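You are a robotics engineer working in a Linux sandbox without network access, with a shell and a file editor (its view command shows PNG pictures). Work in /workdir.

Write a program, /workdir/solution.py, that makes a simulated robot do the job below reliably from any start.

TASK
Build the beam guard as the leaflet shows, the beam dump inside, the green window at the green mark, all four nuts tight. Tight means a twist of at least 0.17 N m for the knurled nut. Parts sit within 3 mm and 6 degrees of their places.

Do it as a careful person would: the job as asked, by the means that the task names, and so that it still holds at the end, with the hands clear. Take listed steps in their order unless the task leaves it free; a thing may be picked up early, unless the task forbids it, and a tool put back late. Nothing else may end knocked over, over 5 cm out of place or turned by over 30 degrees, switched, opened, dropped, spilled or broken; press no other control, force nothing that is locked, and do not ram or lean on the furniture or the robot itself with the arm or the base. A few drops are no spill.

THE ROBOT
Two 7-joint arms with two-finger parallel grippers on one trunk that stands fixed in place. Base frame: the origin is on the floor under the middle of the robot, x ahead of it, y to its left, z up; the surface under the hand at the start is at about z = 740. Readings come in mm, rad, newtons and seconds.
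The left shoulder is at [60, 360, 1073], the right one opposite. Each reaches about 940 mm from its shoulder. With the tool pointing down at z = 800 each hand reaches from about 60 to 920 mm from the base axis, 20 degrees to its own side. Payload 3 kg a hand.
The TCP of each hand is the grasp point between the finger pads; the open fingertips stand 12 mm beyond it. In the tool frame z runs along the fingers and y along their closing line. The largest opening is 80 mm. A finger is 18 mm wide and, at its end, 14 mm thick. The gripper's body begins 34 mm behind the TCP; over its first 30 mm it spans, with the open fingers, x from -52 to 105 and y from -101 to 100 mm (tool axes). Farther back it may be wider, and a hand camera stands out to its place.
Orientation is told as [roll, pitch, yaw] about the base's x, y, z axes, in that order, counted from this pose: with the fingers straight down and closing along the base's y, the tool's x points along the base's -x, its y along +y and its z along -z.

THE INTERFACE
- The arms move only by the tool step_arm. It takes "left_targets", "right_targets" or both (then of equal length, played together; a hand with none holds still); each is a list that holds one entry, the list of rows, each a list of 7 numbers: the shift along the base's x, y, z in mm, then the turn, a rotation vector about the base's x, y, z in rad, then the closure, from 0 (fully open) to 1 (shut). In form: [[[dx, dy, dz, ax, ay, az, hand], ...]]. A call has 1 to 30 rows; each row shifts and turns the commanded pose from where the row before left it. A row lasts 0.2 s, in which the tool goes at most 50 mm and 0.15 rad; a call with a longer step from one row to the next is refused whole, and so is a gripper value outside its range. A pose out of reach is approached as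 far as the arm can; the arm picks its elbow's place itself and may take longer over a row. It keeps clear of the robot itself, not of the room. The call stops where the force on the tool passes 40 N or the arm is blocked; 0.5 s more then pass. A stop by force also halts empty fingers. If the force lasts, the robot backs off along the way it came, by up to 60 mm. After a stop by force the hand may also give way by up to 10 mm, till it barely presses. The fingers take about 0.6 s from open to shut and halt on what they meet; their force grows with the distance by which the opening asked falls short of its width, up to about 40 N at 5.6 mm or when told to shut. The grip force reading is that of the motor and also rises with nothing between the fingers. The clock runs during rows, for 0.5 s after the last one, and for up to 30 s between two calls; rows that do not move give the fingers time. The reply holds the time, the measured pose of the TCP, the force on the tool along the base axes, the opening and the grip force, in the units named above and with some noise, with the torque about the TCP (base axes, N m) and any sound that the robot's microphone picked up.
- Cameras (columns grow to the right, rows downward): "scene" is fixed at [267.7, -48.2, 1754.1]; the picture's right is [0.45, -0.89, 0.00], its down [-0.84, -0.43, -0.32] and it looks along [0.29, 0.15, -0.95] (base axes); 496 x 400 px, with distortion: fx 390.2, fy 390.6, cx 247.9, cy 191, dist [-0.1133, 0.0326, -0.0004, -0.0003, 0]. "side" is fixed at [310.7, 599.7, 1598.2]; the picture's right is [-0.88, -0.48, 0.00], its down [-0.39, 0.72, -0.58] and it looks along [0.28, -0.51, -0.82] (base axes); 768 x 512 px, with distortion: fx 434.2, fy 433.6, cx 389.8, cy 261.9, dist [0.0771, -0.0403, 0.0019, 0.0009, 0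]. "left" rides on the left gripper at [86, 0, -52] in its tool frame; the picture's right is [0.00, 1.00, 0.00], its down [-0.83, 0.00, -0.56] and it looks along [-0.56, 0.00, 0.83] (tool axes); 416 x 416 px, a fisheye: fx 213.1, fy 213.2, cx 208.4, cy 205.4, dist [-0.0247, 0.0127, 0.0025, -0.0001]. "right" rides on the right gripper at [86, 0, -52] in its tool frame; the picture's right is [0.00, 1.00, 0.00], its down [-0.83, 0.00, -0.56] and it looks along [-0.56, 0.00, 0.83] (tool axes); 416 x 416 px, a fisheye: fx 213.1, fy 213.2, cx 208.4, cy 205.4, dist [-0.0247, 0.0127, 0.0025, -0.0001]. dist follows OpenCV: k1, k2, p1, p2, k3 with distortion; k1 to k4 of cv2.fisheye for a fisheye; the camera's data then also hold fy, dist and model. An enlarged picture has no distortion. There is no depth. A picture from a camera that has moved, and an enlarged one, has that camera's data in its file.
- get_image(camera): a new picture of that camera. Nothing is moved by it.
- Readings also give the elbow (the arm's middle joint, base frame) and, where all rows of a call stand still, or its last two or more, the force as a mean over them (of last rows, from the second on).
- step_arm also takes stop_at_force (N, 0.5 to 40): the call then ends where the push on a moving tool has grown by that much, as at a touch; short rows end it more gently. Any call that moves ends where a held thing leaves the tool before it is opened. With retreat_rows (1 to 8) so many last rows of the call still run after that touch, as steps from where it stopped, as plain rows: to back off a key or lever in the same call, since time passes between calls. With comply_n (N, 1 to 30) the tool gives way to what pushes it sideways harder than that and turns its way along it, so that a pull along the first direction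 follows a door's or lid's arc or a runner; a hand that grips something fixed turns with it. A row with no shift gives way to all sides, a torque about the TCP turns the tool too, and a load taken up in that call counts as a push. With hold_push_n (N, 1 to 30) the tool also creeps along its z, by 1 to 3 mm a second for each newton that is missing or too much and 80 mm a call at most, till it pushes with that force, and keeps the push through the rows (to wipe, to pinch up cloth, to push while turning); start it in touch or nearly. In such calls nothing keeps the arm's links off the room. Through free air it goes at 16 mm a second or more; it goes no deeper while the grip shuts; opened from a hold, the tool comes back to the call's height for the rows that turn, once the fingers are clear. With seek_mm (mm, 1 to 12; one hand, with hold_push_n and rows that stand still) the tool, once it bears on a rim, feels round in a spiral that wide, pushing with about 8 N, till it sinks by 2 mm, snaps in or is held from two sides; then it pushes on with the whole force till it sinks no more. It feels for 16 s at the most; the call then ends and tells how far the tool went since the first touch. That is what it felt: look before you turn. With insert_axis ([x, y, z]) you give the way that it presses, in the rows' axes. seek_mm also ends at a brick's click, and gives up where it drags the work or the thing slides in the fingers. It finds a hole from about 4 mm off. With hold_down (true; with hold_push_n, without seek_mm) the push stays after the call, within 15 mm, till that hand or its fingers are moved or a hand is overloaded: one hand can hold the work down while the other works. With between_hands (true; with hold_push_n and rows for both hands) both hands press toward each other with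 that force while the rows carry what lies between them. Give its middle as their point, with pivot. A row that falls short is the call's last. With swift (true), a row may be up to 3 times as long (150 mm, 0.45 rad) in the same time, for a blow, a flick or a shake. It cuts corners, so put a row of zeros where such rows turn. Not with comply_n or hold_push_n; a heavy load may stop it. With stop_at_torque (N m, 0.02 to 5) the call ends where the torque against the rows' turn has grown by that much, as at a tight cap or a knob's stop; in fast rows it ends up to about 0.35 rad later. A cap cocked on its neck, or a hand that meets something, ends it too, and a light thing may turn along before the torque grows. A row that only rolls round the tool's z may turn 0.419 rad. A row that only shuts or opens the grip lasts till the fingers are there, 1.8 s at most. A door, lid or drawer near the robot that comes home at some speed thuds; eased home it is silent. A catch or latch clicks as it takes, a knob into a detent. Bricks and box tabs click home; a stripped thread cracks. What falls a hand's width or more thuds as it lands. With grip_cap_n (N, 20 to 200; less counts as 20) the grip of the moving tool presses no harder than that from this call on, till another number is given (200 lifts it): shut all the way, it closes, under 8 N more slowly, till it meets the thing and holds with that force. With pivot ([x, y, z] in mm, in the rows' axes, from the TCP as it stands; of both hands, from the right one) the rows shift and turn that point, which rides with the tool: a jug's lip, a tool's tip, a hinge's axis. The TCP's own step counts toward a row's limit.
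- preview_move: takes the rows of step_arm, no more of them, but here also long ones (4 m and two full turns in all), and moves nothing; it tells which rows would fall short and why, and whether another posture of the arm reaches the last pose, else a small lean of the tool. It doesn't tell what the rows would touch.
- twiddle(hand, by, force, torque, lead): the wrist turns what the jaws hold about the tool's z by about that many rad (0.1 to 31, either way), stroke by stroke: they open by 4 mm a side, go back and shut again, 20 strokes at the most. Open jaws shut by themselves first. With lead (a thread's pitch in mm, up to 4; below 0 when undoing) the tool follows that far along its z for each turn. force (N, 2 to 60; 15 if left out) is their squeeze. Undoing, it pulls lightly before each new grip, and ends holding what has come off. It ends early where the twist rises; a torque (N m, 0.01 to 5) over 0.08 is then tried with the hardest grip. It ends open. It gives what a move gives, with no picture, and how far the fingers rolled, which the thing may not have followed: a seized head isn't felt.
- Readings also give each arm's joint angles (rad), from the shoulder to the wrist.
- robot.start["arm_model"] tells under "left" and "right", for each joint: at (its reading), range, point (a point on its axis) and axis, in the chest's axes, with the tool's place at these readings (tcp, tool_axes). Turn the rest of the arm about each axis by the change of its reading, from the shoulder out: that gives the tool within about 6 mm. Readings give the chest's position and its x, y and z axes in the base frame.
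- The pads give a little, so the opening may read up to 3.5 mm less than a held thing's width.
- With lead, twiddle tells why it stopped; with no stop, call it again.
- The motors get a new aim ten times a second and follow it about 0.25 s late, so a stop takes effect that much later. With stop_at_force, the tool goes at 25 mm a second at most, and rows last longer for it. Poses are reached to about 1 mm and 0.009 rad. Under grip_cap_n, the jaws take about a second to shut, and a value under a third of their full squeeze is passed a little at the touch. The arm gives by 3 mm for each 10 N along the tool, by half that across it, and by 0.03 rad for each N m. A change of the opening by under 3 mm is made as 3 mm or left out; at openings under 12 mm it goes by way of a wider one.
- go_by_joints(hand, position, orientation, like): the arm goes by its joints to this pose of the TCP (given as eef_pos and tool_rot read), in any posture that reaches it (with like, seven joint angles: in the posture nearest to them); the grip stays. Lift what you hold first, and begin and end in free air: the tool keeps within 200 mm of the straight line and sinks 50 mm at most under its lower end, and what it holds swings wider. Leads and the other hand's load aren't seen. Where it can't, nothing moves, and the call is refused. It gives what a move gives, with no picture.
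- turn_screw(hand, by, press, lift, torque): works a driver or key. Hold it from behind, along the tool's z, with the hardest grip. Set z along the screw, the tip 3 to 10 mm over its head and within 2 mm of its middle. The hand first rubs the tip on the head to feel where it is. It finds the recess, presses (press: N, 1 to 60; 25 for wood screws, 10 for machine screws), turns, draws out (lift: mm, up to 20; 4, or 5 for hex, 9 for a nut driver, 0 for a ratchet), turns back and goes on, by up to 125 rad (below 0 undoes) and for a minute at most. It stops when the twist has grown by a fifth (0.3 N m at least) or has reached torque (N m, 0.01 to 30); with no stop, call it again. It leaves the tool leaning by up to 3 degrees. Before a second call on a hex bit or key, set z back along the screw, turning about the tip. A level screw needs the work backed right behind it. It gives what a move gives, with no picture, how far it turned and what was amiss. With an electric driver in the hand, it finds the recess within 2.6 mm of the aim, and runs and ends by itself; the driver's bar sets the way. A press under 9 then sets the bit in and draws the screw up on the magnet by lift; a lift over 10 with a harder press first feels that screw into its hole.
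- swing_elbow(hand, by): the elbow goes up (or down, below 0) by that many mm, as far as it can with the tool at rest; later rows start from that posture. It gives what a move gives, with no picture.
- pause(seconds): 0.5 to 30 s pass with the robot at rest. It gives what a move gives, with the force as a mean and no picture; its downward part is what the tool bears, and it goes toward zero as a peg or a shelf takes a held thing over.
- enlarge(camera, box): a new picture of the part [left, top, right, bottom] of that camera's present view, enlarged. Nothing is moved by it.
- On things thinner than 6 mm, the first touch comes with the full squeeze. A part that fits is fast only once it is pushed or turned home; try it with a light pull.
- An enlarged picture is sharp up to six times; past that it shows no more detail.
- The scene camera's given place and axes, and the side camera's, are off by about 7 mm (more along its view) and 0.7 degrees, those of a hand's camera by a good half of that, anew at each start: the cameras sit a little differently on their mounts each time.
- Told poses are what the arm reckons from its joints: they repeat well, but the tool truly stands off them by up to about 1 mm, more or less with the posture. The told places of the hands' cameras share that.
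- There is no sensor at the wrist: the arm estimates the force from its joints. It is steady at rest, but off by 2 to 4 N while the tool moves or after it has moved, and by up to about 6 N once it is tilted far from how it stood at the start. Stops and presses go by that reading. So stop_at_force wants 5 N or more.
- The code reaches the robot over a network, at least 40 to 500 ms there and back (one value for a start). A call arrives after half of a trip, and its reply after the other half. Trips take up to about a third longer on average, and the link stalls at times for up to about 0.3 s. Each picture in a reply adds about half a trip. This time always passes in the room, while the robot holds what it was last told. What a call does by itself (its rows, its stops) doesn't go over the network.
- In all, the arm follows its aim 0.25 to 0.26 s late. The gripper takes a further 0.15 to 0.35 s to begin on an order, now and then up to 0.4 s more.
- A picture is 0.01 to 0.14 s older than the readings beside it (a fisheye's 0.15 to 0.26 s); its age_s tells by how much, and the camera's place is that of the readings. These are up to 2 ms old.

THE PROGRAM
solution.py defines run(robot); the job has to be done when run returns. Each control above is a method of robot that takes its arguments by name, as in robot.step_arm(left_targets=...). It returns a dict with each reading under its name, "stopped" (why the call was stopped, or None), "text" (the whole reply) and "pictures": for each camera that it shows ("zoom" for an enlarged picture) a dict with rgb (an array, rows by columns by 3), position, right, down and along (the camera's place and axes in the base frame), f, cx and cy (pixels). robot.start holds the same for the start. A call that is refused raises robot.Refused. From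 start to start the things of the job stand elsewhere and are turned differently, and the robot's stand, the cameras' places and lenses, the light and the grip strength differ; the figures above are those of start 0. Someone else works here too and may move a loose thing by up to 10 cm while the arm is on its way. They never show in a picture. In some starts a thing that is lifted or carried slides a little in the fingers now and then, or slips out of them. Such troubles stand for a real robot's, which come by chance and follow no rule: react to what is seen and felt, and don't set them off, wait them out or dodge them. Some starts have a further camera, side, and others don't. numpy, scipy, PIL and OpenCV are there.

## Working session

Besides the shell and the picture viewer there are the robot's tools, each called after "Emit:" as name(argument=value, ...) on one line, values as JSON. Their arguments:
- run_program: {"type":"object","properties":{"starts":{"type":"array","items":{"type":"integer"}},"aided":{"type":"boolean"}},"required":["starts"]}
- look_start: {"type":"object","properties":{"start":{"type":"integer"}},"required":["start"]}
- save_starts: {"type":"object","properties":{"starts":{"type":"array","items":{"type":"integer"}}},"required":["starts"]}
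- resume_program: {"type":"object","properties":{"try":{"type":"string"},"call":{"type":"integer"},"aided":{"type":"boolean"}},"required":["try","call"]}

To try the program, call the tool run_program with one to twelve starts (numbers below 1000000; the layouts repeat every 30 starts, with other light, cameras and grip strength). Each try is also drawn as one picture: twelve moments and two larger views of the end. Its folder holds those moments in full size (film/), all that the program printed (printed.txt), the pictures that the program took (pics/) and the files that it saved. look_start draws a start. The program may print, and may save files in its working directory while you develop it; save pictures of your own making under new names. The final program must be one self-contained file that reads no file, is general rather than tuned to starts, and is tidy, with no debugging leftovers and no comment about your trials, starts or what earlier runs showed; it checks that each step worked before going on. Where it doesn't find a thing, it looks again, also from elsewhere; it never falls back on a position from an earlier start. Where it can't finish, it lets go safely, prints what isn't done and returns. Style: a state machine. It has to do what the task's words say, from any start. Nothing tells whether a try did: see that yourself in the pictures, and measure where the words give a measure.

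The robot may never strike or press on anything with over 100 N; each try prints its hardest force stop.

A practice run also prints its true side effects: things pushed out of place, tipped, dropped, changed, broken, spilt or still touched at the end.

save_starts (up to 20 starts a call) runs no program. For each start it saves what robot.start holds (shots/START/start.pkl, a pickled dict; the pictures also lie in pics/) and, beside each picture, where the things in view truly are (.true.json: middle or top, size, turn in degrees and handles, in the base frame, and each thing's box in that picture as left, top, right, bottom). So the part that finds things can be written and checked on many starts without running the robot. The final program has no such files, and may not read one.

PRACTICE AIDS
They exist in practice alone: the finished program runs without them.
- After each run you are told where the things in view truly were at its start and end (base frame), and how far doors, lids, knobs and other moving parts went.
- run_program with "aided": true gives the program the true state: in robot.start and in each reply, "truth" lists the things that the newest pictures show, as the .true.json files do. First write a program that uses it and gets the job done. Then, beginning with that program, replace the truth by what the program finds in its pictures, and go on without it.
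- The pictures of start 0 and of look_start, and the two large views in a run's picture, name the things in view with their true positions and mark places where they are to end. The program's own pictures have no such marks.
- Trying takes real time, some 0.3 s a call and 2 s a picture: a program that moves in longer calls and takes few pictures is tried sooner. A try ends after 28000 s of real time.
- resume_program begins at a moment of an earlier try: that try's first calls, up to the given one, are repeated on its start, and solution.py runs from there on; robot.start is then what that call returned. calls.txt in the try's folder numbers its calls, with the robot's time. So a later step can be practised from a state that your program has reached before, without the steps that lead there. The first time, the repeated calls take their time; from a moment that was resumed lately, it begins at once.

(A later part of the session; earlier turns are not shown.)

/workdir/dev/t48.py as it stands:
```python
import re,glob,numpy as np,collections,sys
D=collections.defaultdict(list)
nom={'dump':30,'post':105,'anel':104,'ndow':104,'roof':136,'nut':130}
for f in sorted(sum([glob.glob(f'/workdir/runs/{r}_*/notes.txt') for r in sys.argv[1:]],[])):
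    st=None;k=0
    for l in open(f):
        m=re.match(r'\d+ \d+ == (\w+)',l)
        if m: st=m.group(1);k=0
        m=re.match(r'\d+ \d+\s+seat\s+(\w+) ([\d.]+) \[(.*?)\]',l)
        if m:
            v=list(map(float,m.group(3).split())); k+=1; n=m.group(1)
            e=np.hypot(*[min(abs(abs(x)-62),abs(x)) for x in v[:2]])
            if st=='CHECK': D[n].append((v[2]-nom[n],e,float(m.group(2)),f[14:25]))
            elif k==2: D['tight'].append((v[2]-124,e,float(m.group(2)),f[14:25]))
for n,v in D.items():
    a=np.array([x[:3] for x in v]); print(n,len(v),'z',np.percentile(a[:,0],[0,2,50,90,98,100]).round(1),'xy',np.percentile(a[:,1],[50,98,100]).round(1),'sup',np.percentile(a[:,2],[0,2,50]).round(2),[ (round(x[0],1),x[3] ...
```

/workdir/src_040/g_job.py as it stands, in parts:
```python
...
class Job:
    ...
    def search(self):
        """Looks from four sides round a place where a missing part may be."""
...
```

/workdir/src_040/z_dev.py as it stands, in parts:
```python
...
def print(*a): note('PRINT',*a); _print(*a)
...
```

Emit:
run_program(starts=[302,311,312,313,314,315,316,317,318,319,320,321])

```text
start 302: the program ran to its end; ended at 1853 s after 1132 calls; force stops 0; side effects: none; picture: runs/040_start302/film.png
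truly, at the start (base frame, mm): guard base middle [546.0, 66.0, 809.0], turned -86.0 degrees; beam dump middle [596.0, 377.0, 758.0], turned 13.0 degrees; guard panel middle [617.0, -179.0, 798.0], turned -93.0 degrees; guard panel middle [491.0, -172.0, 798.0], turned -93.0 degrees; guard panel middle [575.0, -176.0, 798.0], turned -93.0 degrees; laser window middle [533.0, -174.0, 798.0], turned -93.0 degrees; slotted post middle [340.0, 47.0, 795.0], turned -19.0 degrees; slotted post middle [430.0, -171.0, 795.0], turned -29.0 degrees; slotted post middle [380.0, -51.0, 795.0], turned -4.0 degrees; slotted post middle [664.0, 276.0, 795.0], turned -102.0 degrees; guard roof middle [446.0, 297.0, 755.0], turned 91.0 degrees; knurled nut middle [426.0, 160.0, 751.0], turned -168.0 degrees; knurled nut middle [412.0, 91.0, 755.0], turned -90.0 degrees; knurled nut middle [412.0, 49.0, 755.0], turned -90.0 degrees; knurled nut middle [412.0, 7.0, 755.0], turned -90.0 degrees; panel rack middle [554.0, -175.0, 753.0], turned -93.0 degrees
truly, at the end (base frame, mm): guard base middle [546.0, 67.0, 809.0], turned -87.0 degrees; beam dump middle [546.0, 67.0, 766.0], turned 110.0 degrees; guard panel middle [551.0, 5.0, 806.0], turned -177.0 degrees; guard panel middle [544.0, 129.0, 806.0], turned 3.0 degrees; guard panel middle [608.0, 71.0, 806.0], turned -87.0 degrees; laser window middle [484.0, 64.0, 806.0], turned -87.0 degrees; slotted post middle [487.0, 2.0, 804.0], turned -177.0 degrees; slotted post middle [611.0, 9.0, 804.0], turned 3.0 degrees; slotted post middle [481.0, 126.0, 804.0], turned 3.0 degrees; slotted post middle [604.0, 133.0, 804.0], turned -86.0 degrees; guard roof middle [546.0, 67.0, 874.0], turned -86.0 degrees; knurled nut middle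 [487.0, 2.0, 871.0], turned -150.0 degrees; knurled nut middle [480.0, 126.0, 871.0], turned -138.0 degrees; knurled nut middle [604.0, 133.0, 871.0], turned -97.0 degrees; knurled nut middle [611.0, 9.0, 871.0], turned 51.0 degrees; clamp bar middle [436.0, -600.0, 761.0], turned -90.0 degrees
The beam dump is not where it was seen.
INSERT: the post has slipped out
The nut stops 8 mm over its place.
The nut stops 8 mm over its place.
The beam guard is built and its nuts are tight.

start 311: the program ran to its end; ended at 1678 s after 1040 calls; force stops 0; side effects: none; picture: runs/040_start311/film.png
truly, at the start (base frame, mm): guard base middle [546.0, -30.0, 809.0], turned 38.0 degrees; beam dump middle [533.0, 265.0, 758.0], turned -99.0 degrees; guard panel middle [614.0, -236.0, 798.0], turned -88.0 degrees; guard panel middle [488.0, -241.0, 798.0], turned -88.0 degrees; guard panel middle [572.0, -238.0, 798.0], turned -88.0 degrees; laser window middle [530.0, -239.0, 798.0], turned -88.0 degrees; slotted post middle [385.0, -316.0, 795.0], turned 103.0 degrees; slotted post middle [413.0, -243.0, 795.0], turned 155.0 degrees; slotted post middle [278.0, -108.0, 795.0], turned -126.0 degrees; slotted post middle [536.0, 165.0, 795.0], turned -10.0 degrees; guard roof middle [370.0, 224.0, 755.0], turned 73.0 degrees; knurled nut middle [285.0, -21.0, 747.0], turned -161.0 degrees; knurled nut middle [390.0, 11.0, 755.0], turned -31.0 degrees; knurled nut middle [402.0, -57.0, 752.0], turned 91.0 degrees; knurled nut middle [342.0, -191.0, 747.0], turned -104.0 degrees; end stop middle [517.0, -430.0, 767.0], turned 0.0 degrees
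truly, at the end (base frame, mm): guard base middle [546.0, -30.0, 809.0], turned 37.0 degrees; beam dump middle [546.0, -29.0, 766.0], turned -32.0 degrees; guard panel middle [497.0, -67.0, 806.0], turned -53.0 degrees; guard panel middle [596.0, 7.0, 806.0], turned 127.0 degrees; guard panel middle [509.0, 20.0, 806.0], turned -143.0 degrees; laser window middle [585.0, -79.0, 806.0], turned -143.0 degrees; slotted post middle [633.0, -42.0, 804.0], turned -52.0 degrees; slotted post middle [534.0, -117.0, 804.0], turned 127.0 degrees; slotted post middle [459.0, -18.0, 804.0], turned -142.0 degrees; slotted post middle [558.0, 57.0, 804.0], turned -52.0 degrees; guard roof middle [546.0, -29.0, 874.0], turned 37.0 degrees; knurled nut middle [558.0, 57.0, 871.0], turned -139.0 degrees; knurled nut middle [534.0, -117.0, 871.0], turned 20.0 degrees; knurled nut middle [633.0, -41.0, 871.0], turned 131.0 degrees; knurled nut middle [459.0, -18.0, 871.0], turned 142.0 degrees; spacer sleeve middle [340.0, -580.0, 761.0], turned -90.0 degrees
solution.py:1280: UserWarning: Gimbal lock detected. Setting third angle to zero since it is not possible to uniquely determine all angles.
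  state = getattr(self, state.name.lower())()
The nut is not where it was seen.
The beam guard is built and its nuts are tight.

start 312: the program ran to its end; ended at 1698 s after 1046 calls; force stops 0; side effects: none; picture: runs/040_start312/film.png
truly, at the start (base frame, mm): guard base middle [730.0, -42.0, 809.0], turned -3.0 degrees; beam dump middle [741.0, 107.0, 758.0], turned 6.0 degrees; guard panel middle [716.0, -238.0, 798.0], turned -79.0 degrees; guard panel middle [592.0, -262.0, 798.0], turned -79.0 degrees; guard panel middle [674.0, -246.0, 798.0], turned -79.0 degrees; laser window middle [633.0, -254.0, 798.0], turned -79.0 degrees; slotted post middle [488.0, -153.0, 795.0], turned 106.0 degrees; slotted post middle [433.0, -27.0, 795.0], turned -79.0 degrees; slotted post middle [496.0, -294.0, 795.0], turned 84.0 degrees; slotted post middle [578.0, 53.0, 795.0], turned -145.0 degrees; guard roof middle [583.0, 219.0, 755.0], turned 21.0 degrees; knurled nut middle [440.0, 92.0, 747.0], turned -5.0 degrees; knurled nut middle [599.0, -13.0, 747.0], turned -77.0 degrees; knurled nut middle [437.0, -103.0, 747.0], turned -106.0 degrees; knurled nut middle [593.0, -74.0, 747.0], turned -150.0 degrees; end stop middle [667.0, -430.0, 767.0], turned 0.0 degrees
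truly, at the end (base frame, mm): guard base middle [690.0, -44.0, 809.0], turned -3.0 degrees; beam dump middle [690.0, -44.0, 766.0], turned 92.0 degrees; guard panel middle [695.0, 18.0, 806.0], turned 176.0 degrees; guard panel middle [628.0, -41.0, 806.0], turned -94.0 degrees; guard panel middle [752.0, -47.0, 806.0], turned -93.0 degrees; laser window middle [687.0, -105.0, 806.0], turned 177.0 degrees; slotted post middle [632.0, 21.0, 804.0], turned 177.0 degrees; slotted post middle [625.0, -103.0, 804.0], turned -93.0 degrees; slotted post middle [755.0, 14.0, 804.0], turned 88.0 degrees; slotted post middle [748.0, -109.0, 804.0], turned 86.0 degrees; guard roof middle [691.0, -44.0, 874.0], turned 87.0 degrees; knurled nut middle [625.0, -102.0, 871.0], turned 120.0 degrees; knurled nut middle [756.0, 14.0, 871.0], turned 29.0 degrees; knurled nut middle [632.0, 21.0, 871.0], turned -95.0 degrees; knurled nut middle [749.0, -109.0, 871.0], turned 158.0 degrees; spacer sleeve middle [490.0, -580.0, 761.0], turned -90.0 degrees
The nut stops 8 mm over its place.
The beam guard is built and its nuts are tight.

start 313: the program ran to its end; ended at 1576 s after 1029 calls; force stops 0; side effects: none; picture: runs/040_start313/film.png
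truly, at the start (base frame, mm): guard base middle [494.0, 46.0, 809.0], turned -93.0 degrees; beam dump middle [568.0, 238.0, 758.0], turned -145.0 degrees; guard panel middle [633.0, -132.0, 798.0], turned -88.0 degrees; guard panel middle [507.0, -137.0, 798.0], turned -88.0 degrees; guard panel middle [591.0, -133.0, 798.0], turned -88.0 degrees; laser window middle [549.0, -135.0, 798.0], turned -88.0 degrees; slotted post middle [299.0, -178.0, 795.0], turned 162.0 degrees; slotted post middle [386.0, -145.0, 795.0], turned -174.0 degrees; slotted post middle [447.0, -268.0, 795.0], turned 69.0 degrees; slotted post middle [664.0, 89.0, 795.0], turned -76.0 degrees; guard roof middle [419.0, 302.0, 755.0], turned 156.0 degrees; knurled nut middle [292.0, 142.0, 747.0], turned -133.0 degrees; knurled nut middle [283.0, 34.0, 747.0], turned 158.0 degrees; knurled nut middle [357.0, 61.0, 755.0], turned -95.0 degrees; knurled nut middle [380.0, -87.0, 747.0], turned 119.0 degrees; guard leaflet middle [818.0, 155.0, 873.0], turned -86.0 degrees
truly, at the end (base frame, mm): guard base middle [493.0, 46.0, 809.0], turned -93.0 degrees; beam dump middle [494.0, 45.0, 766.0], turned -72.0 degrees; guard panel middle [556.0, 42.0, 806.0], turned -93.0 degrees; guard panel middle [490.0, -16.0, 806.0], turned 177.0 degrees; guard panel middle [497.0, 109.0, 806.0], turned 177.0 degrees; laser window middle [432.0, 48.0, 806.0], turned -94.0 degrees; slotted post middle [559.0, 104.0, 804.0], turned 176.0 degrees; slotted post middle [552.0, -20.0, 804.0], turned -93.0 degrees; slotted post middle [435.0, 111.0, 804.0], turned -2.0 degrees; slotted post middle [428.0, -13.0, 804.0], turned -93.0 degrees; guard roof middle [494.0, 45.0, 874.0], turned -3.0 degrees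; knurled nut middle [552.0, -20.0, 871.0], turned 96.0 degrees; knurled nut middle [428.0, -13.0, 871.0], turned -150.0 degrees; knurled nut middle [559.0, 104.0, 871.0], turned -60.0 degrees; knurled nut middle [435.0, 111.0, 871.0], turned 107.0 degrees; clamp bar middle [386.0, -600.0, 761.0], turned -90.0 degrees
The nut stops 8 mm over its place.
The nut stops 8 mm over its place.
The nut stops 7 mm over its place.
The nut stops 8 mm over its place.
The beam guard is built and its nuts are tight.

start 314: the program ran to its end; ended at 1932 s after 1062 calls; force stops 0; side effects: none; picture: runs/040_start314/film.png
truly, at the start (base frame, mm): guard base middle [646.0, -52.0, 809.0], turned -83.0 degrees; beam dump middle [722.0, 103.0, 758.0], turned 58.0 degrees; guard panel middle [736.0, -232.0, 798.0], turned -88.0 degrees; guard panel middle [610.0, -235.0, 798.0], turned -88.0 degrees; guard panel middle [694.0, -233.0, 798.0], turned -88.0 degrees; laser window middle [652.0, -234.0, 798.0], turned -88.0 degrees; slotted post middle [526.0, -203.0, 795.0], turned -164.0 degrees; slotted post middle [438.0, -256.0, 795.0], turned 176.0 degrees; slotted post middle [640.0, -340.0, 795.0], turned -124.0 degrees; slotted post middle [741.0, 239.0, 795.0], turned -146.0 degrees; guard roof middle [496.0, 214.0, 755.0], turned 153.0 degrees; knurled nut middle [480.0, 47.0, 755.0], turned -77.0 degrees; knurled nut middle [403.0, -7.0, 747.0], turned 126.0 degrees; knurled nut middle [427.0, -158.0, 747.0], turned -118.0 degrees; knurled nut middle [485.0, -150.0, 747.0], turned -173.0 degrees; panel rack middle [673.0, -234.0, 753.0], turned -88.0 degrees
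truly, at the end (base frame, mm): guard base middle [646.0, -50.0, 809.0], turned -83.0 degrees; beam dump middle [646.0, -50.0, 766.0], turned -144.0 degrees; guard panel middle [640.0, 12.0, 806.0], turned -173.0 degrees; guard panel middle [708.0, -42.0, 806.0], turned -83.0 degrees; guard panel middle [655.0, -111.0, 806.0], turned -173.0 degrees; laser window middle [586.0, -58.0, 806.0], turned -83.0 degrees; slotted post middle [592.0, -119.0, 804.0], turned -174.0 degrees; slotted post middle [715.0, -104.0, 804.0], turned 97.0 degrees; slotted post middle [700.0, 18.0, 804.0], turned -174.0 degrees; slotted post middle [578.0, 4.0, 804.0], turned 7.0 degrees; guard roof middle [647.0, -51.0, 874.0], turned -173.0 degrees; knurled nut middle [701.0, 18.0, 871.0], turned 140.0 degrees; knurled nut middle [715.0, -105.0, 871.0], turned 38.0 degrees; knurled nut middle [578.0, 4.0, 871.0], turned -162.0 degrees; knurled nut middle [592.0, -119.0, 871.0], turned -153.0 degrees; spacer sleeve middle [440.0, -580.0, 761.0], turned -90.0 degrees
The beam guard is built and its nuts are tight.

start 315: the program ran to its end; ended at 1575 s after 1031 calls; force stops 0; side effects: none; picture: runs/040_start315/film.png
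truly, at the start (base frame, mm): guard base middle [601.0, -57.0, 809.0], turned -90.0 degrees; beam dump middle [714.0, 128.0, 758.0], turned -81.0 degrees; guard panel middle [707.0, -244.0, 798.0], turned -92.0 degrees; guard panel middle [581.0, -240.0, 798.0], turned -92.0 degrees; guard panel middle [665.0, -243.0, 798.0], turned -92.0 degrees; laser window middle [623.0, -241.0, 798.0], turned -92.0 degrees; slotted post middle [651.0, 107.0, 795.0], turned 106.0 degrees; slotted post middle [617.0, -356.0, 795.0], turned 58.0 degrees; slotted post middle [889.0, -201.0, 795.0], turned 123.0 degrees; slotted post middle [654.0, 230.0, 795.0], turned 29.0 degrees; guard roof middle [491.0, 211.0, 755.0], turned -42.0 degrees; knurled nut middle [434.0, 40.0, 755.0], turned -167.0 degrees; knurled nut middle [381.0, 3.0, 747.0], turned 59.0 degrees; knurled nut middle [396.0, -61.0, 747.0], turned 180.0 degrees; knurled nut middle [490.0, -175.0, 747.0], turned 175.0 degrees; panel rack middle [644.0, -242.0, 753.0], turned -92.0 degrees
truly, at the end (base frame, mm): guard base middle [600.0, -57.0, 809.0], turned -90.0 degrees; beam dump middle [601.0, -57.0, 766.0], turned 114.0 degrees; guard panel middle [601.0, 4.0, 806.0], turned 179.0 degrees; guard panel middle [600.0, -120.0, 806.0], turned 180.0 degrees; guard panel middle [663.0, -58.0, 806.0], turned -90.0 degrees; laser window middle [538.0, -57.0, 806.0], turned -90.0 degrees; slotted post middle [662.0, 5.0, 804.0], turned -179.0 degrees; slotted post middle [538.0, -119.0, 804.0], turned 1.0 degrees; slotted post middle [662.0, -119.0, 804.0], turned 180.0 degrees; slotted post middle [538.0, 5.0, 804.0], turned 90.0 degrees; guard roof middle [601.0, -57.0, 874.0], turned 0.0 degrees; knurled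 nut middle [662.0, 5.0, 871.0], turned 23.0 degrees; knurled nut middle [662.0, -119.0, 871.0], turned -79.0 degrees; knurled nut middle [538.0, 5.0, 871.0], turned 90.0 degrees; knurled nut middle [538.0, -119.0, 871.0], turned -172.0 degrees; spacer sleeve middle [440.0, -580.0, 761.0], turned -90.0 degrees
The beam guard is built and its nuts are tight.

start 316: the program ran to its end; ended at 1538 s after 947 calls; force stops 0; side effects: none; picture: runs/040_start316/film.png
truly, at the start (base frame, mm): guard base middle [550.0, -156.0, 809.0], turned 86.0 degrees; beam dump middle [638.0, -6.0, 758.0], turned -134.0 degrees; guard panel middle [704.0, -345.0, 798.0], turned -92.0 degrees; guard panel middle [578.0, -340.0, 798.0], turned -92.0 degrees; guard panel middle [662.0, -343.0, 798.0], turned -92.0 degrees; laser window middle [620.0, -341.0, 798.0], turned -92.0 degrees; slotted post middle [441.0, -321.0, 795.0], turned -22.0 degrees; slotted post middle [372.0, -375.0, 795.0], turned -150.0 degrees; slotted post middle [498.0, -309.0, 795.0], turned -85.0 degrees; slotted post middle [538.0, -18.0, 795.0], turned -59.0 degrees; guard roof middle [433.0, 139.0, 755.0], turned -46.0 degrees; knurled nut middle [409.0, -33.0, 755.0], turned -91.0 degrees; knurled nut middle [356.0, -177.0, 747.0], turned 105.0 degrees; knurled nut middle [418.0, -239.0, 747.0], turned -71.0 degrees; knurled nut middle [361.0, -325.0, 747.0], turned 99.0 degrees; nut board middle [408.0, -96.0, 747.0], turned -91.0 degrees
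truly, at the end (base frame, mm): guard base middle [550.0, -155.0, 809.0], turned 86.0 degrees; beam dump middle [550.0, -156.0, 766.0], turned 177.0 degrees; guard panel middle [546.0, -217.0, 806.0], turned -4.0 degrees; guard panel middle [487.0, -152.0, 806.0], turned -94.0 degrees; guard panel middle [554.0, -93.0, 806.0], turned 176.0 degrees; laser window middle [612.0, -159.0, 806.0], turned -94.0 degrees; slotted post middle [492.0, -90.0, 804.0], turned -3.0 degrees; slotted post middle [484.0, -213.0, 804.0], turned -92.0 degrees; slotted post middle [608.0, -221.0, 804.0], turned 176.0 degrees; slotted post middle [615.0, -97.0, 804.0], turned 178.0 degrees; guard roof middle [551.0, -155.0, 874.0], turned -94.0 degrees; knurled nut middle [608.0, -221.0, 871.0], turned 119.0 degrees; knurled nut middle [492.0, -90.0, 871.0], turned 59.0 degrees; knurled nut middle [484.0, -213.0, 871.0], turned -104.0 degrees; knurled nut middle [615.0, -97.0, 871.0], turned -99.0 degrees; spacer sleeve middle [390.0, -680.0, 761.0], turned -90.0 degrees
The beam guard is built and its nuts are tight.

start 317: the program ran to its end; ended at 1591 s after 958 calls; force stops 0; side effects: none; picture: runs/040_start317/film.png
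truly, at the start (base frame, mm): guard base middle [546.0, -116.0, 809.0], turned -89.0 degrees; beam dump middle [594.0, 18.0, 758.0], turned -109.0 degrees; guard panel middle [534.0, -301.0, 798.0], turned -79.0 degrees; guard panel middle [410.0, -324.0, 798.0], turned -79.0 degrees; guard panel middle [493.0, -309.0, 798.0], turned -79.0 degrees; laser window middle [452.0, -317.0, 798.0], turned -79.0 degrees; slotted post middle [300.0, -194.0, 795.0], turned -40.0 degrees; slotted post middle [588.0, -428.0, 795.0], turned 22.0 degrees; slotted post middle [661.0, -442.0, 795.0], turned -98.0 degrees; slotted post middle [587.0, 181.0, 795.0], turned 118.0 degrees; guard roof middle [462.0, 80.0, 755.0], turned -90.0 degrees; knurled nut middle [309.0, -54.0, 747.0], turned 163.0 degrees; knurled nut middle [313.0, -126.0, 747.0], turned 77.0 degrees; knurled nut middle [410.0, -158.0, 750.0], turned 55.0 degrees; knurled nut middle [347.0, -284.0, 747.0], turned 24.0 degrees; panel rack middle [472.0, -313.0, 753.0], turned -79.0 degrees
truly, at the end (base frame, mm): guard base middle [547.0, -116.0, 809.0], turned -90.0 degrees; beam dump middle [547.0, -115.0, 766.0], turned -139.0 degrees; guard panel middle [546.0, -54.0, 806.0], turned -180.0 degrees; guard panel middle [608.0, -113.0, 806.0], turned 90.0 degrees; guard panel middle [547.0, -177.0, 806.0], turned 180.0 degrees; laser window middle [484.0, -116.0, 806.0], turned -90.0 degrees; slotted post middle [485.0, -54.0, 804.0], turned 0.0 degrees; slotted post middle [609.0, -178.0, 804.0], turned 0.0 degrees; slotted post middle [608.0, -54.0, 804.0], turned -180.0 degrees; slotted post middle [485.0, -178.0, 804.0], turned 90.0 degrees; guard roof middle [547.0, -116.0, 874.0], turned -89.0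 degrees; knurled nut middle [485.0, -178.0, 871.0], turned 2.0 degrees; knurled nut middle [609.0, -54.0, 871.0], turned 17.0 degrees; knurled nut middle [609.0, -178.0, 871.0], turned -109.0 degrees; knurled nut middle [485.0, -54.0, 871.0], turned -161.0 degrees; vee block middle [463.0, -577.0, 762.0], turned 0.0 degrees
The beam guard is built and its nuts are tight.

start 318: the program ran to its end; ended at 1646 s after 1007 calls; force stops 0; side effects: none; picture: runs/040_start318/film.png
truly, at the start (base frame, mm): guard base middle [512.0, -89.0, 809.0], turned -93.0 degrees; beam dump middle [612.0, 72.0, 758.0], turned -108.0 degrees; guard panel middle [646.0, -287.0, 798.0], turned -91.0 degrees; guard panel middle [520.0, -286.0, 798.0], turned -91.0 degrees; guard panel middle [604.0, -287.0, 798.0], turned -91.0 degrees; laser window middle [562.0, -287.0, 798.0], turned -91.0 degrees; slotted post middle [322.0, -270.0, 795.0], turned 175.0 degrees; slotted post middle [654.0, -157.0, 795.0], turned 171.0 degrees; slotted post middle [439.0, -275.0, 795.0], turned 118.0 degrees; slotted post middle [540.0, 35.0, 795.0], turned 94.0 degrees; guard roof middle [405.0, 171.0, 755.0], turned -22.0 degrees; knurled nut middle [380.0, -15.0, 755.0], turned -88.0 degrees; knurled nut middle [299.0, -20.0, 747.0], turned 45.0 degrees; knurled nut middle [382.0, -99.0, 755.0], turned -88.0 degrees; knurled nut middle [338.0, -196.0, 747.0], turned -69.0 degrees; end stop middle [517.0, -480.0, 767.0], turned 0.0 degrees
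truly, at the end (base frame, mm): guard base middle [511.0, -90.0, 809.0], turned -93.0 degrees; beam dump middle [512.0, -90.0, 766.0], turned 9.0 degrees; guard panel middle [515.0, -28.0, 806.0], turned 177.0 degrees; guard panel middle [509.0, -152.0, 806.0], turned 177.0 degrees; guard panel middle [574.0, -93.0, 806.0], turned -93.0 degrees; laser window middle [450.0, -87.0, 806.0], turned -93.0 degrees; slotted post middle [453.0, -25.0, 804.0], turned 178.0 degrees; slotted post middle [576.0, -30.0, 804.0], turned -2.0 degrees; slotted post middle [571.0, -154.0, 804.0], turned 88.0 degrees; slotted post middle [447.0, -149.0, 804.0], turned 177.0 degrees; guard roof middle [512.0, -90.0, 874.0], turned 177.0 degrees; knurled nut middle [576.0, -30.0, 871.0], turned -5.0 degrees; knurled nut middle [447.0, -149.0, 871.0], turned -9.0 degrees; knurled nut middle [452.0, -25.0, 871.0], turned -140.0 degrees; knurled nut middle [571.0, -154.0, 871.0], turned -76.0 degrees; vee block middle [463.0, -569.0, 762.0], turned 0.0 degrees
The beam guard is built and its nuts are tight.

start 319: the program ran to its end; ended at 1625 s after 1062 calls; force stops 0; side effects: none; picture: runs/040_start319/film.png
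truly, at the start (base frame, mm): guard base middle [565.0, -47.0, 809.0], turned -92.0 degrees; beam dump middle [723.0, 75.0, 758.0], turned -125.0 degrees; guard panel middle [688.0, -235.0, 798.0], turned -90.0 degrees; guard panel middle [562.0, -235.0, 798.0], turned -90.0 degrees; guard panel middle [646.0, -235.0, 798.0], turned -90.0 degrees; laser window middle [604.0, -235.0, 798.0], turned -90.0 degrees; slotted post middle [363.0, -383.0, 795.0], turned 115.0 degrees; slotted post middle [531.0, -338.0, 795.0], turned -106.0 degrees; slotted post middle [501.0, -421.0, 795.0], turned -85.0 degrees; slotted post middle [711.0, 244.0, 795.0], turned -89.0 degrees; guard roof middle [485.0, 179.0, 755.0], turned 94.0 degrees; knurled nut middle [334.0, 22.0, 747.0], turned -179.0 degrees; knurled nut middle [416.0, 54.0, 747.0], turned 21.0 degrees; knurled nut middle [346.0, -175.0, 747.0], turned 16.0 degrees; knurled nut middle [502.0, -201.0, 747.0], turned -3.0 degrees; scrap tray middle [617.0, 350.0, 752.0], turned -90.0 degrees
truly, at the end (base frame, mm): guard base middle [565.0, -48.0, 809.0], turned -91.0 degrees; beam dump middle [565.0, -48.0, 766.0], turned -47.0 degrees; guard panel middle [564.0, -110.0, 806.0], turned 179.0 degrees; guard panel middle [566.0, 15.0, 806.0], turned 179.0 degrees; guard panel middle [626.0, -49.0, 806.0], turned -91.0 degrees; laser window middle [504.0, -47.0, 806.0], turned -91.0 degrees; slotted post middle [628.0, 13.0, 804.0], turned 179.0 degrees; slotted post middle [625.0, -111.0, 804.0], turned 179.0 degrees; slotted post middle [502.0, -108.0, 804.0], turned 178.0 degrees; slotted post middle [504.0, 15.0, 804.0], turned -91.0 degrees; guard roof middle [565.0, -48.0, 874.0], turned 89.0 degrees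; knurled nut middle [504.0, 16.0, 871.0], turned 16.0 degrees; knurled nut middle [628.0, 13.0, 871.0], turned -133.0 degrees; knurled nut middle [501.0, -108.0, 871.0], turned -5.0 degrees; knurled nut middle [625.0, -111.0, 871.0], turned -37.0 degrees; spacer sleeve middle [390.0, -630.0, 761.0], turned -90.0 degrees
The beam dump is not where it was seen.
The nut stops 9 mm over its place.
The beam guard is built and its nuts are tight.

start 320: the program ran to its end; ended at 1851 s after 1087 calls; force stops 0; side effects: none; picture: runs/040_start320/film.png
truly, at the start (base frame, mm): guard base middle [607.0, 23.0, 809.0], turned -88.0 degrees; beam dump middle [739.0, 210.0, 758.0], turned -81.0 degrees; guard panel middle [676.0, -174.0, 798.0], turned -97.0 degrees; guard panel middle [551.0, -159.0, 798.0], turned -97.0 degrees; guard panel middle [635.0, -169.0, 798.0], turned -97.0 degrees; laser window middle [593.0, -164.0, 798.0], turned -97.0 degrees; slotted post middle [703.0, -297.0, 795.0], turned 36.0 degrees; slotted post middle [405.0, -226.0, 795.0], turned 96.0 degrees; slotted post middle [488.0, -188.0, 795.0], turned 107.0 degrees; slotted post middle [514.0, 149.0, 795.0], turned -79.0 degrees; guard roof middle [488.0, 286.0, 755.0], turned 70.0 degrees; knurled nut middle [388.0, 75.0, 747.0], turned 163.0 degrees; knurled nut middle [444.0, 72.0, 755.0], turned -90.0 degrees; knurled nut middle [359.0, 22.0, 747.0], turned -179.0 degrees; knurled nut middle [402.0, -60.0, 747.0], turned 93.0 degrees; end stop middle [617.0, -380.0, 767.0], turned 0.0 degrees
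truly, at the end (base frame, mm): guard base middle [607.0, 23.0, 809.0], turned -88.0 degrees; beam dump middle [607.0, 22.0, 766.0], turned -154.0 degrees; guard panel middle [668.0, 24.0, 806.0], turned -88.0 degrees; guard panel middle [608.0, -39.0, 806.0], turned -178.0 degrees; guard panel middle [603.0, 84.0, 806.0], turned -178.0 degrees; laser window middle [545.0, 19.0, 806.0], turned -87.0 degrees; slotted post middle [547.0, -42.0, 804.0], turned -88.0 degrees; slotted post middle [542.0, 82.0, 804.0], turned 91.0 degrees; slotted post middle [671.0, -37.0, 804.0], turned 92.0 degrees; slotted post middle [666.0, 87.0, 804.0], turned 2.0 degrees; guard roof middle [607.0, 23.0, 874.0], turned 92.0 degrees; knurled nut middle [547.0, -42.0, 871.0], turned 41.0 degrees; knurled nut middle [666.0, 87.0, 871.0], turned 101.0 degrees; knurled nut middle [671.0, -37.0, 871.0], turned 94.0 degrees; knurled nut middle [542.0, 82.0, 871.0], turned 49.0 degrees; spacer sleeve middle [440.0, -570.0, 761.0], turned -90.0 degrees
PICK: the post has slipped out
INSERT: the blue panel has slipped out
INSERT: the roof has slipped out
The nut is not where it was seen.
The beam guard is built and its nuts are tight.

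start 321: the program ran to its end; ended at 1533 s after 943 calls; force stops 0; side effects: none; picture: runs/040_start321/film.png
truly, at the start (base frame, mm): guard base middle [522.0, -42.0, 809.0], turned -86.0 degrees; beam dump middle [605.0, 123.0, 758.0], turned 95.0 degrees; guard panel middle [621.0, -243.0, 798.0], turned -89.0 degrees; guard panel middle [495.0, -245.0, 798.0], turned -89.0 degrees; guard panel middle [579.0, -244.0, 798.0], turned -89.0 degrees; laser window middle [537.0, -244.0, 798.0], turned -89.0 degrees; slotted post middle [420.0, -232.0, 795.0], turned 60.0 degrees; slotted post middle [724.0, -267.0, 795.0], turned 117.0 degrees; slotted post middle [334.0, -303.0, 795.0], turned 102.0 degrees; slotted post middle [623.0, 238.0, 795.0], turned -117.0 degrees; guard roof middle [466.0, 170.0, 755.0], turned -84.0 degrees; knurled nut middle [305.0, 127.0, 747.0], turned 20.0 degrees; knurled nut middle [293.0, -47.0, 747.0], turned -38.0 degrees; knurled nut middle [374.0, -58.0, 755.0], turned -92.0 degrees; knurled nut middle [389.0, -165.0, 747.0], turned 118.0 degrees; panel rack middle [558.0, -244.0, 753.0], turned -89.0 degrees
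truly, at the end (base frame, mm): guard base middle [522.0, -42.0, 809.0], turned -86.0 degrees; beam dump middle [522.0, -42.0, 766.0], turned -21.0 degrees; guard panel middle [527.0, -103.0, 806.0], turned -176.0 degrees; guard panel middle [517.0, 21.0, 806.0], turned -176.0 degrees; guard panel middle [583.0, -37.0, 806.0], turned -86.0 degrees; laser window middle [459.0, -47.0, 806.0], turned -86.0 degrees; slotted post middle [588.0, -99.0, 804.0], turned 5.0 degrees; slotted post middle [579.0, 25.0, 804.0], turned 94.0 degrees; slotted post middle [455.0, 16.0, 804.0], turned 94.0 degrees; slotted post middle [464.0, -108.0, 804.0], turned -85.0 degrees; guard roof middle [522.0, -42.0, 874.0], turned -86.0 degrees; knurled nut middle [455.0, 16.0, 871.0], turned -88.0 degrees; knurled nut middle [464.0, -108.0, 871.0], turned 116.0 degrees; knurled nut middle [579.0, 25.0, 871.0], turned 33.0 degrees; knurled nut middle [588.0, -99.0, 871.0], turned 99.0 degrees; spacer sleeve middle [340.0, -580.0, 761.0], turned -90.0 degrees
The beam guard is built and its nuts are tight.
```

```bash
cd /workdir; for r in 313 302; do echo "--- $r"; grep -n "stops\|== INSERT\|== PICK nut" runs/040_start$r/notes.txt | tail -22 | cut -c1-140; done; python3 dev/t48.py 040 039
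```

```text
--- 313
12:62 132 == INSERT
24:94 175 == INSERT
36:126 222 == INSERT
49:166 284 == INSERT
62:206 345 == INSERT
75:247 406 == INSERT
87:280 453 == INSERT
99:315 500 == INSERT
111:348 546 == INSERT
124:387 611 == INSERT
129:402 631 == PICK nut right [ 291.42  142.12  754.93    0.      0.   -165.  ] -> [552.58 -19.1  884.21   0.    -0.   102.39] strain 3.6
134:423 672 == INSERT
137:437 689 PRINT The nut stops 8 mm over its place.
140:452 703 PRINT The nut stops 8 mm over its place.
143:465 715 PRINT The nut stops 7 mm over its place.
146:478 727 PRINT The nut stops 8 mm over its place.
167:573 878 == PICK nut right [283.35  33.54 754.21  -0.    -0.    -0.  ] -> [428.   -13.   883.39   0.    -0.   101.56] strain 3.7
172:588 908 == INSERT
195:692 1075 == PICK nut right [379.88 -87.28 753.53   0.    -0.    60.  ] -> [434.53 109.68 883.25   0.    -0.   101.93] strain 4.5
200:707 1103 == INSERT
219:793 1240 == PICK nut right [356.82  61.12 761.7   -0.    -0.     0.  ] -> [557.89 102.05 883.03   0.    -0.   102.02] strain 11.9
224:810 1272 == INSERT
--- 302
24:107 228 == PICK nut left [ 411.9    48.98  762.8     0.     -0.   -150.  ] -> [ 330. -220.  757.    0.    0. -120.] strain 12.5
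55:210 416 == INSERT
68:244 468 == INSERT
83:279 527 == INSERT
96:319 591 == INSERT
108:354 641 == INSERT
121:394 703 == INSERT
134:431 763 == INSERT
147:471 824 == INSERT
159:506 873 == INSERT
172:544 939 == INSERT
177:561 963 == PICK nut right [330. 180. 754.   0.   0. 180.] -> [488.33   0.34 884.62   0.    -0.   108.76] strain 3.3
179:570 983 == PICK nut right [333.97 184.91 754.79  -0.     0.   180.  ] -> [488.81   0.43 883.26   0.    -0.   108.93] strain 3.3
184:586 1012 == INSERT
187:600 1028 PRINT The nut stops 8 mm over its place.
190:613 1040 PRINT The nut stops 8 mm over its place.
209:700 1178 == PICK nut left [ 360. -290.  754.    0.    0.  165.] -> [ 480.02  123.93  883.83   -0.     -0.   -161.49] strain 3.5
214:720 1221 == INSERT
233:806 1365 == PICK nut left [ 330. -220.  754.    0.    0.  180.] -> [ 603.67  132.51  883.87   -0.     -0.   -161.68] strain 3.3
238:820 1393 == INSERT
258:914 1552 == PICK nut left [411.87   6.88 762.88   0.    -0.    -0.  ] -> [ 611.34    8.19  883.24   -0.     -0.   -161.87] strain 9.2
263:931 1579 == INSERT
dump 24 z [-0.3 -0.2  0.5  1.   1.3  1.3] xy [0.5 0.8 0.8] sup [0.85 0.87 0.95] [(1.0, '039_start30'), (1.2, '039_start30'), (1.3, '040_start31')]
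post 96 z [-1.4 -1.   0.5  1.3  1.6  1.8] xy [0.4 1.1 1.3] sup [0.69 0.73 0.89] [(1.6, '040_start32'), (1.7, '039_start30'), (1.8, '040_start32')]
anel 72 z [-1.6 -1.4 -0.4  0.4  0.7  1.1] xy [0.7 2.  2.8] sup [0.68 0.7  0.85] [(0.7, '040_start31'), (0.7, '039_start31'), (1.1, '040_start31')]
ndow 24 z [-2.6 -2.3 -0.7  0.2  0.3  0.3] xy [0.6 1.1 1.1] sup [0.72 0.73 0.84] [(0.2, '040_start31'), (0.2, '039_start30'), (0.3, '039_start30')]
roof 24 z [-2.6 -2.6 -1.6 -1.2 -1.2 -1.1] xy [0.5 1.2 1.5] sup [0.65 0.66 0.72] [(-1.2, '040_start31'), (-1.2, '039_start31'), (-1.1, '039_start30')]
nut 95 z [-0.2 -0.   1.1  1.7  2.1  2.6] xy [0.6 1.5 1.7] sup [0.75 0.77 0.83] [(2.1, '040_start31'), (2.2, '039_start31'), (2.6, '039_start31')]
tight 189 z [-0.7 -0.1  0.9  1.5  2.   5.9] xy [0.9 2.2 3.6] sup [0.59 0.66 0.74] [(2.1, '040_start31'), (5.4, '040_start31'), (5.9, '040_start31')]
```

View /workdir/runs/040_start320/film.png

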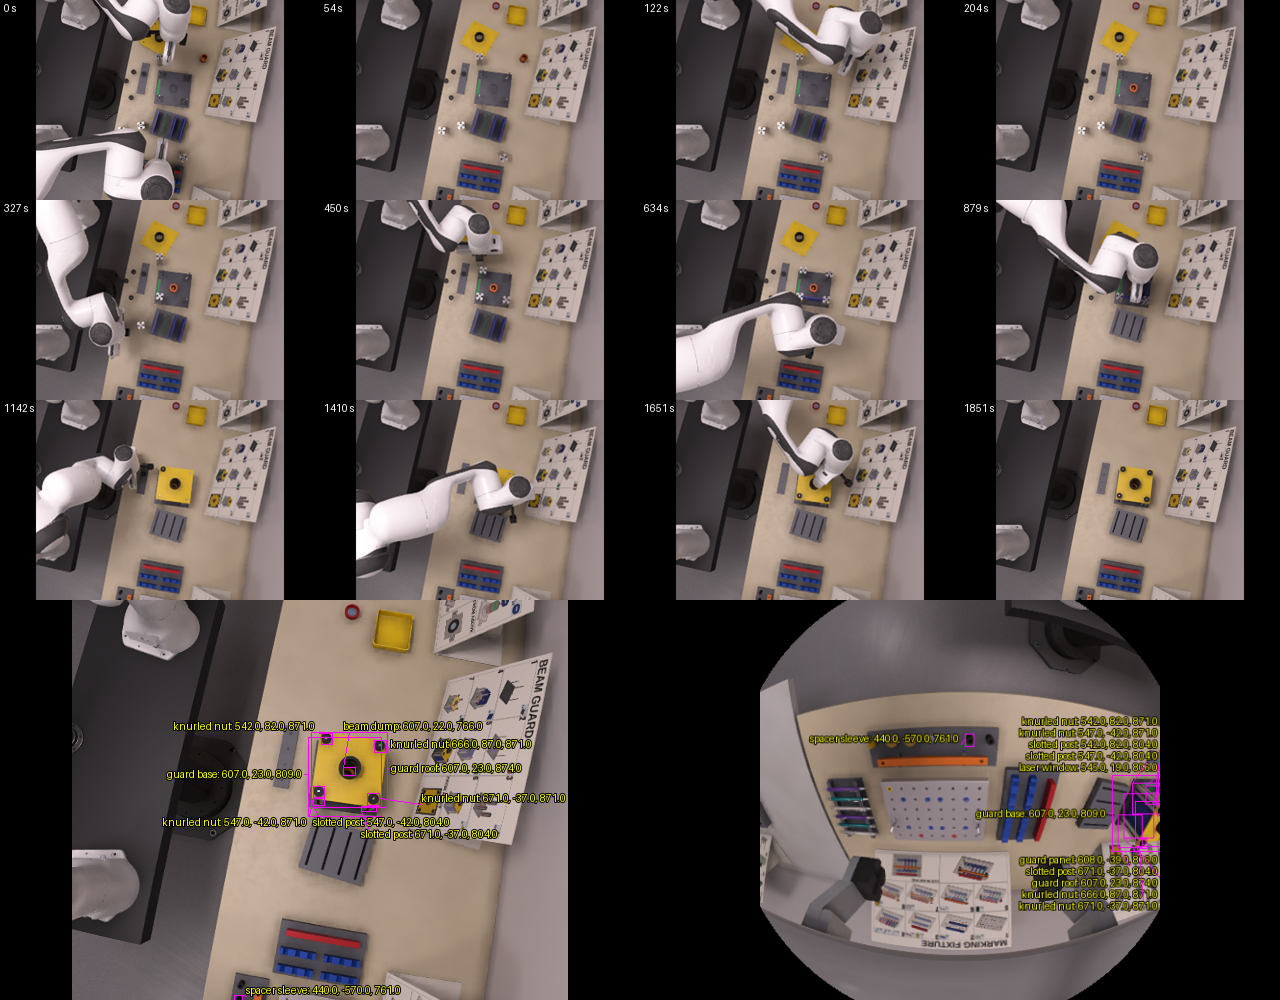

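```bash
cd /workdir; grep -n "seat  *nut" runs/040_start31*/notes.txt | awk '{print}' | python3 -c "
import sys,re
for l in sys.stdin:
    v=list(map(float,re.search(r'\[(.*?)\]',l).group(1).split()))
    if v[2]>128: print(l.split(':')[0][-18:-10],l.split(':')[1],v[:3])
" | awk '{c[$1]++} END{for(k in c) print k,c[k]}'; for r in 311 312 313 314 315 316 317 318 319; do echo $r $(grep -c "== TIGHTEN" runs/040_start$r/notes.txt); done
```

```text
start311 8
start312 8
start313 8
start314 12
start315 8
start316 8
start317 8
start318 8
start319 8
311 8
312 8
313 8
314 10
315 8
316 8
317 8
318 8
319 8
```

```bash
cd /workdir; grep -n "== TIGHTEN\|== PICK nut\|seat  *nut\|stroke\|feel\|PRINT\|load" runs/040_start314/notes.txt | sed -n '/PICK nut/,$p' | cut -d: -f2- | sed 's/  */ /g' | cut -c1-130 | head -90
```

```text
399 741 == PICK nut left [ 427.7 -157.89 753.53 -0. 0. 165. ] -> [ 576.48 1.23 884.49 -0. -0. -157.86] strain 3.2
406 766 feel 0.0 [-0.9 0.4 -2.2]
410 772 feel 0.0 [-0.4 0.8 -2. ]
419 782 load nut 0.72 [-0.54 0.27 0.87 0.1 0.11 0.22]
424 791 feel 0.0 [-1.3 1.5 2.4]
431 798 seat nut 0.82 [-61.93 -61.84 130.92 0. 0. -75. ]
431 798 == TIGHTEN
437 810 seat nut 0.68 [-63.01 -62.46 130.97 0. -0. -75. ]
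440 817 feel 0.0 [ 0.2 -0.1 -1.8]
443 823 stroke False roll -2.52 q7 -2.904 z 885.3 gap 24.2 grip 23.8 [-0.6 1.4 -3.4]
448 835 stroke False roll -2.52 q7 -2.901 z 884.7 gap 23.7 grip 23.9 [-0.6 1.8 -3.1]
453 846 stroke False roll -2.52 q7 -2.896 z 883.9 gap 24.3 grip 23.7 [-1.3 1.2 -2.3]
458 858 stroke True roll -1.39 q7 -1.881 z 882.6 gap 23.7 grip 23.9 [-1.4 -1.6 -2.1]
463 871 stroke False roll 1.31 q7 0.592 z 882.2 gap 24.2 grip 23.6 [-1.8 1.8 -3.1]
468 879 stroke True roll 1.63 q7 0.887 z 882.4 gap 23.8 grip 24.3 [-1.3 1.9 -2.4]
473 890 stroke False roll 1.31 q7 0.592 z 882.4 gap 24.3 grip 23.8 [-1. 1.2 -2.8]
478 900 stroke False roll -2.52 q7 -2.915 z 881.3 gap 23.8 grip 24.3 [-3.7 0.2 -1.4]
483 912 stroke False roll -2.52 q7 -2.92 z 881.0 gap 24.3 grip 23.9 [-3.9 0. -2.6]
488 924 stroke False roll -2.52 q7 -2.918 z 880.0 gap 23.7 grip 24.2 [-5.1 0.4 -2.5]
493 934 stroke True roll 1.06 q7 0.351 z 879.4 gap 24.0 grip 23.8 [-0.4 1.8 -2.4]
498 944 stroke True roll 2.03 q7 1.243 z 879.6 gap 23.8 grip 23.4 [-0.3 0.9 -2.7]
503 956 stroke False roll 1.32 q7 0.588 z 879.4 gap 24.2 grip 23.8 [ 0. 0.1 -2.1]
508 963 stroke True roll 2.44 q7 1.627 z 879.0 gap 24.2 grip 23.9 [-3.4 1.5 -1.6]
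513 970 stroke True roll 2.50 q7 1.677 z 879.4 gap 23.8 grip 24.3 [-0.1 0.6 -2.8]
521 978 seat nut 0.75 [-63.34 -62.61 124.71 0. -0. -75. ]
521 978 == PICK nut right [ 485.16 -149.74 753.45 -0. -0. 30. ] -> [ 591.88 -121.83 882.56 0. -0. 112.17] strain 3.2
532 1009 feel 0.0 [-0.1 0.9 0.4]
537 1017 feel 0.0 [-0.9 0.7 0.9]
546 1028 load nut 0.74 [ 0.11 -0.04 0.22 -0. 0. -0.19]
553 1040 feel 0.0 [-1.5 0.9 4.1]
560 1048 seat nut 0.83 [ 61.94 -62.21 131.53 0. 0. -165. ]
560 1048 == TIGHTEN
566 1057 seat nut 0.70 [ 61.54 -62.15 130.86 -0. -0. -165. ]
569 1063 feel 0.0 [-0.8 1.4 -1. ]
572 1070 stroke True roll -0.83 q7 -0.103 z 885.5 gap 24.2 grip 24.7 [-1.5 0.6 0.7]
577 1082 stroke False roll 1.31 q7 -2.098 z 885.6 gap 23.7 grip 23.6 [-0.5 0.2 0.2]
582 1090 stroke True roll 1.58 q7 -2.356 z 885.7 gap 24.2 grip 24.5 [-1.2 0.9 -1. ]
587 1098 stroke True roll 2.32 q7 -3.042 z 885.4 gap 23.7 grip 24.7 [-0.8 2.4 -1.2]
592 1106 stroke True roll 2.13 q7 -2.861 z 885.5 gap 24.3 grip 23.8 [-1.6 0.1 -0.6]
600 1114 seat nut 0.75 [ 61.84 -62.59 129.87 -0. -0. -165. ]
600 1114 == TIGHTEN
606 1120 seat nut 0.72 [ 61.6 -62.27 130.01 -0. -0. -165. ]
609 1126 feel 0.0 [-0.5 1.7 -0.4]
612 1131 stroke True roll 1.45 q7 -2.215 z 885.3 gap 23.8 grip 23.8 [-0.1 0.9 -0.3]
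617 1142 stroke False roll 1.31 q7 -2.073 z 885.0 gap 23.7 grip 24.0 [-0.8 0.8 -0.7]
622 1153 stroke False roll -2.51 q7 1.494 z 883.8 gap 24.2 grip 24.3 [-0.5 0.6 -3.3]
627 1166 stroke False roll -2.52 q7 1.501 z 883.1 gap 23.7 grip 24.3 [-0.7 2.4 -4. ]
632 1179 stroke False roll -2.52 q7 1.491 z 883.2 gap 24.2 grip 23.8 [-2.4 1.7 -0.9]
637 1188 stroke True roll 2.30 q7 -2.991 z 882.9 gap 23.8 grip 23.9 [ 0.1 -1.9 -0.2]
642 1197 stroke True roll 1.82 q7 -2.538 z 882.2 gap 24.3 grip 24.2 [ 0.5 -0.3 0.8]
647 1208 stroke False roll 1.31 q7 -2.049 z 882.3 gap 23.8 grip 23.6 [ 0.5 2.5 -0.2]
652 1218 stroke False roll -2.52 q7 1.515 z 881.5 gap 23.8 grip 23.8 [-2.6 1.2 -1.3]
657 1229 stroke False roll -2.52 q7 1.513 z 881.0 gap 24.0 grip 24.1 [-4.7 2. 0.9]
662 1240 stroke True roll -0.63 q7 -0.243 z 880.1 gap 23.7 grip 24.1 [-1.3 -0.3 -0.6]
667 1248 stroke True roll 2.40 q7 -3.065 z 880.1 gap 23.7 grip 24.0 [-2. 0.9 -0.4]
672 1256 stroke True roll 2.10 q7 -2.784 z 880.2 gap 23.8 grip 24.7 [-1. 2.4 -0.2]
680 1265 seat nut 0.72 [ 61.68 -62.37 124.79 -0. -0. -165. ]
680 1265 == PICK nut right [403.46 -6.96 753.62 0. 0. 165. ] -> [ 714.4 -105.93 883.5 0. -0. 111.96] strain 3.5
687 1281 feel 0.0 [-1. 1.8 -0.3]
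694 1292 feel 0.0 [-1.2 1.3 -0.3]
704 1305 load nut 0.60 [-0.61 0.12 0.04 0.11 -0.4 -0.13]
707 1311 feel 0.0 [-2.2 -0.3 5.4]
714 1319 seat nut 0.83 [ 62.47 62.42 131.76 0. 0. -165. ]
714 1319 == TIGHTEN
720 1328 seat nut 0.68 [ 62.12 62.36 131.44 -0. -0. -165. ]
723 1334 feel 0.0 [-1. 2.1 -1.2]
726 1341 stroke False roll -2.51 q7 1.536 z 885.0 gap 23.7 grip 23.8 [-0.7 2.5 -3.2]
731 1353 stroke False roll -2.52 q7 1.541 z 884.5 gap 24.2 grip 23.8 [-1.5 1.5 -0.1]
736 1362 stroke True roll 2.23 q7 -2.824 z 885.2 gap 24.0 grip 23.7 [-0.9 4.3 -1. ]
741 1369 stroke True roll 2.39 q7 -2.962 z 884.4 gap 23.8 grip 23.8 [-0.6 2.1 -0.5]
749 1377 seat nut 0.68 [ 62.22 62.08 129.4 -0. -0. -165. ]
749 1377 == TIGHTEN
755 1384 seat nut 0.68 [ 62.46 61.6 129.36 -0. -0. -165. ]
758 1390 feel 0.0 [0.2 0.3 0.4]
761 1398 stroke False roll -2.51 q7 1.532 z 883.5 gap 23.7 grip 23.4 [ 0. 1.4 -3.7]
766 1409 stroke True roll -1.81 q7 0.904 z 883.2 gap 24.2 grip 23.9 [-1.9 1.5 -1.3]
771 1422 stroke False roll 1.31 q7 -1.957 z 882.8 gap 23.7 grip 24.2 [1.2 3.5 0.5]
776 1433 stroke False roll -2.51 q7 1.543 z 881.8 gap 23.8 grip 23.6 [-0.3 2.3 -1. ]
781 1446 stroke False roll -2.52 q7 1.557 z 880.9 gap 23.8 grip 24.0 [ 0.2 1.3 -1.9]
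786 1456 stroke True roll 2.07 q7 -2.66 z 881.0 gap 24.3 grip 24.1 [ 0.3 -0.4 -0.4]
791 1465 stroke True roll 2.03 q7 -2.608 z 880.5 gap 23.8 grip 24.2 [ 0.7 -0.1 -0.1]
799 1473 seat nut 0.71 [ 62.21 62.09 126.02 -0. -0. -165. ]
799 1473 == PICK nut left [480.82 47.89 761.15 0. 0. -60. ] -> [ 698.52 16.89 883.13 -0. -0. -158.13] strain 4.6
810 1504 feel 0.0 [-0.9 1.6 -1.2]
816 1513 feel 0.0 [-1.3 0. -2.3]
825 1525 load nut 0.74 [-0.37 0.24 -2.08 0.01 0. -0.41]
830 1534 feel 0.0 [-2.7 1. 1.5]
837 1542 seat nut 0.82 [-62.2 61.58 130.16 -0. -0. -75. ]
837 1542 == TIGHTEN
844 1555 seat nut 0.68 [-63.36 62.37 130.95 0. -0. -75. ]
```

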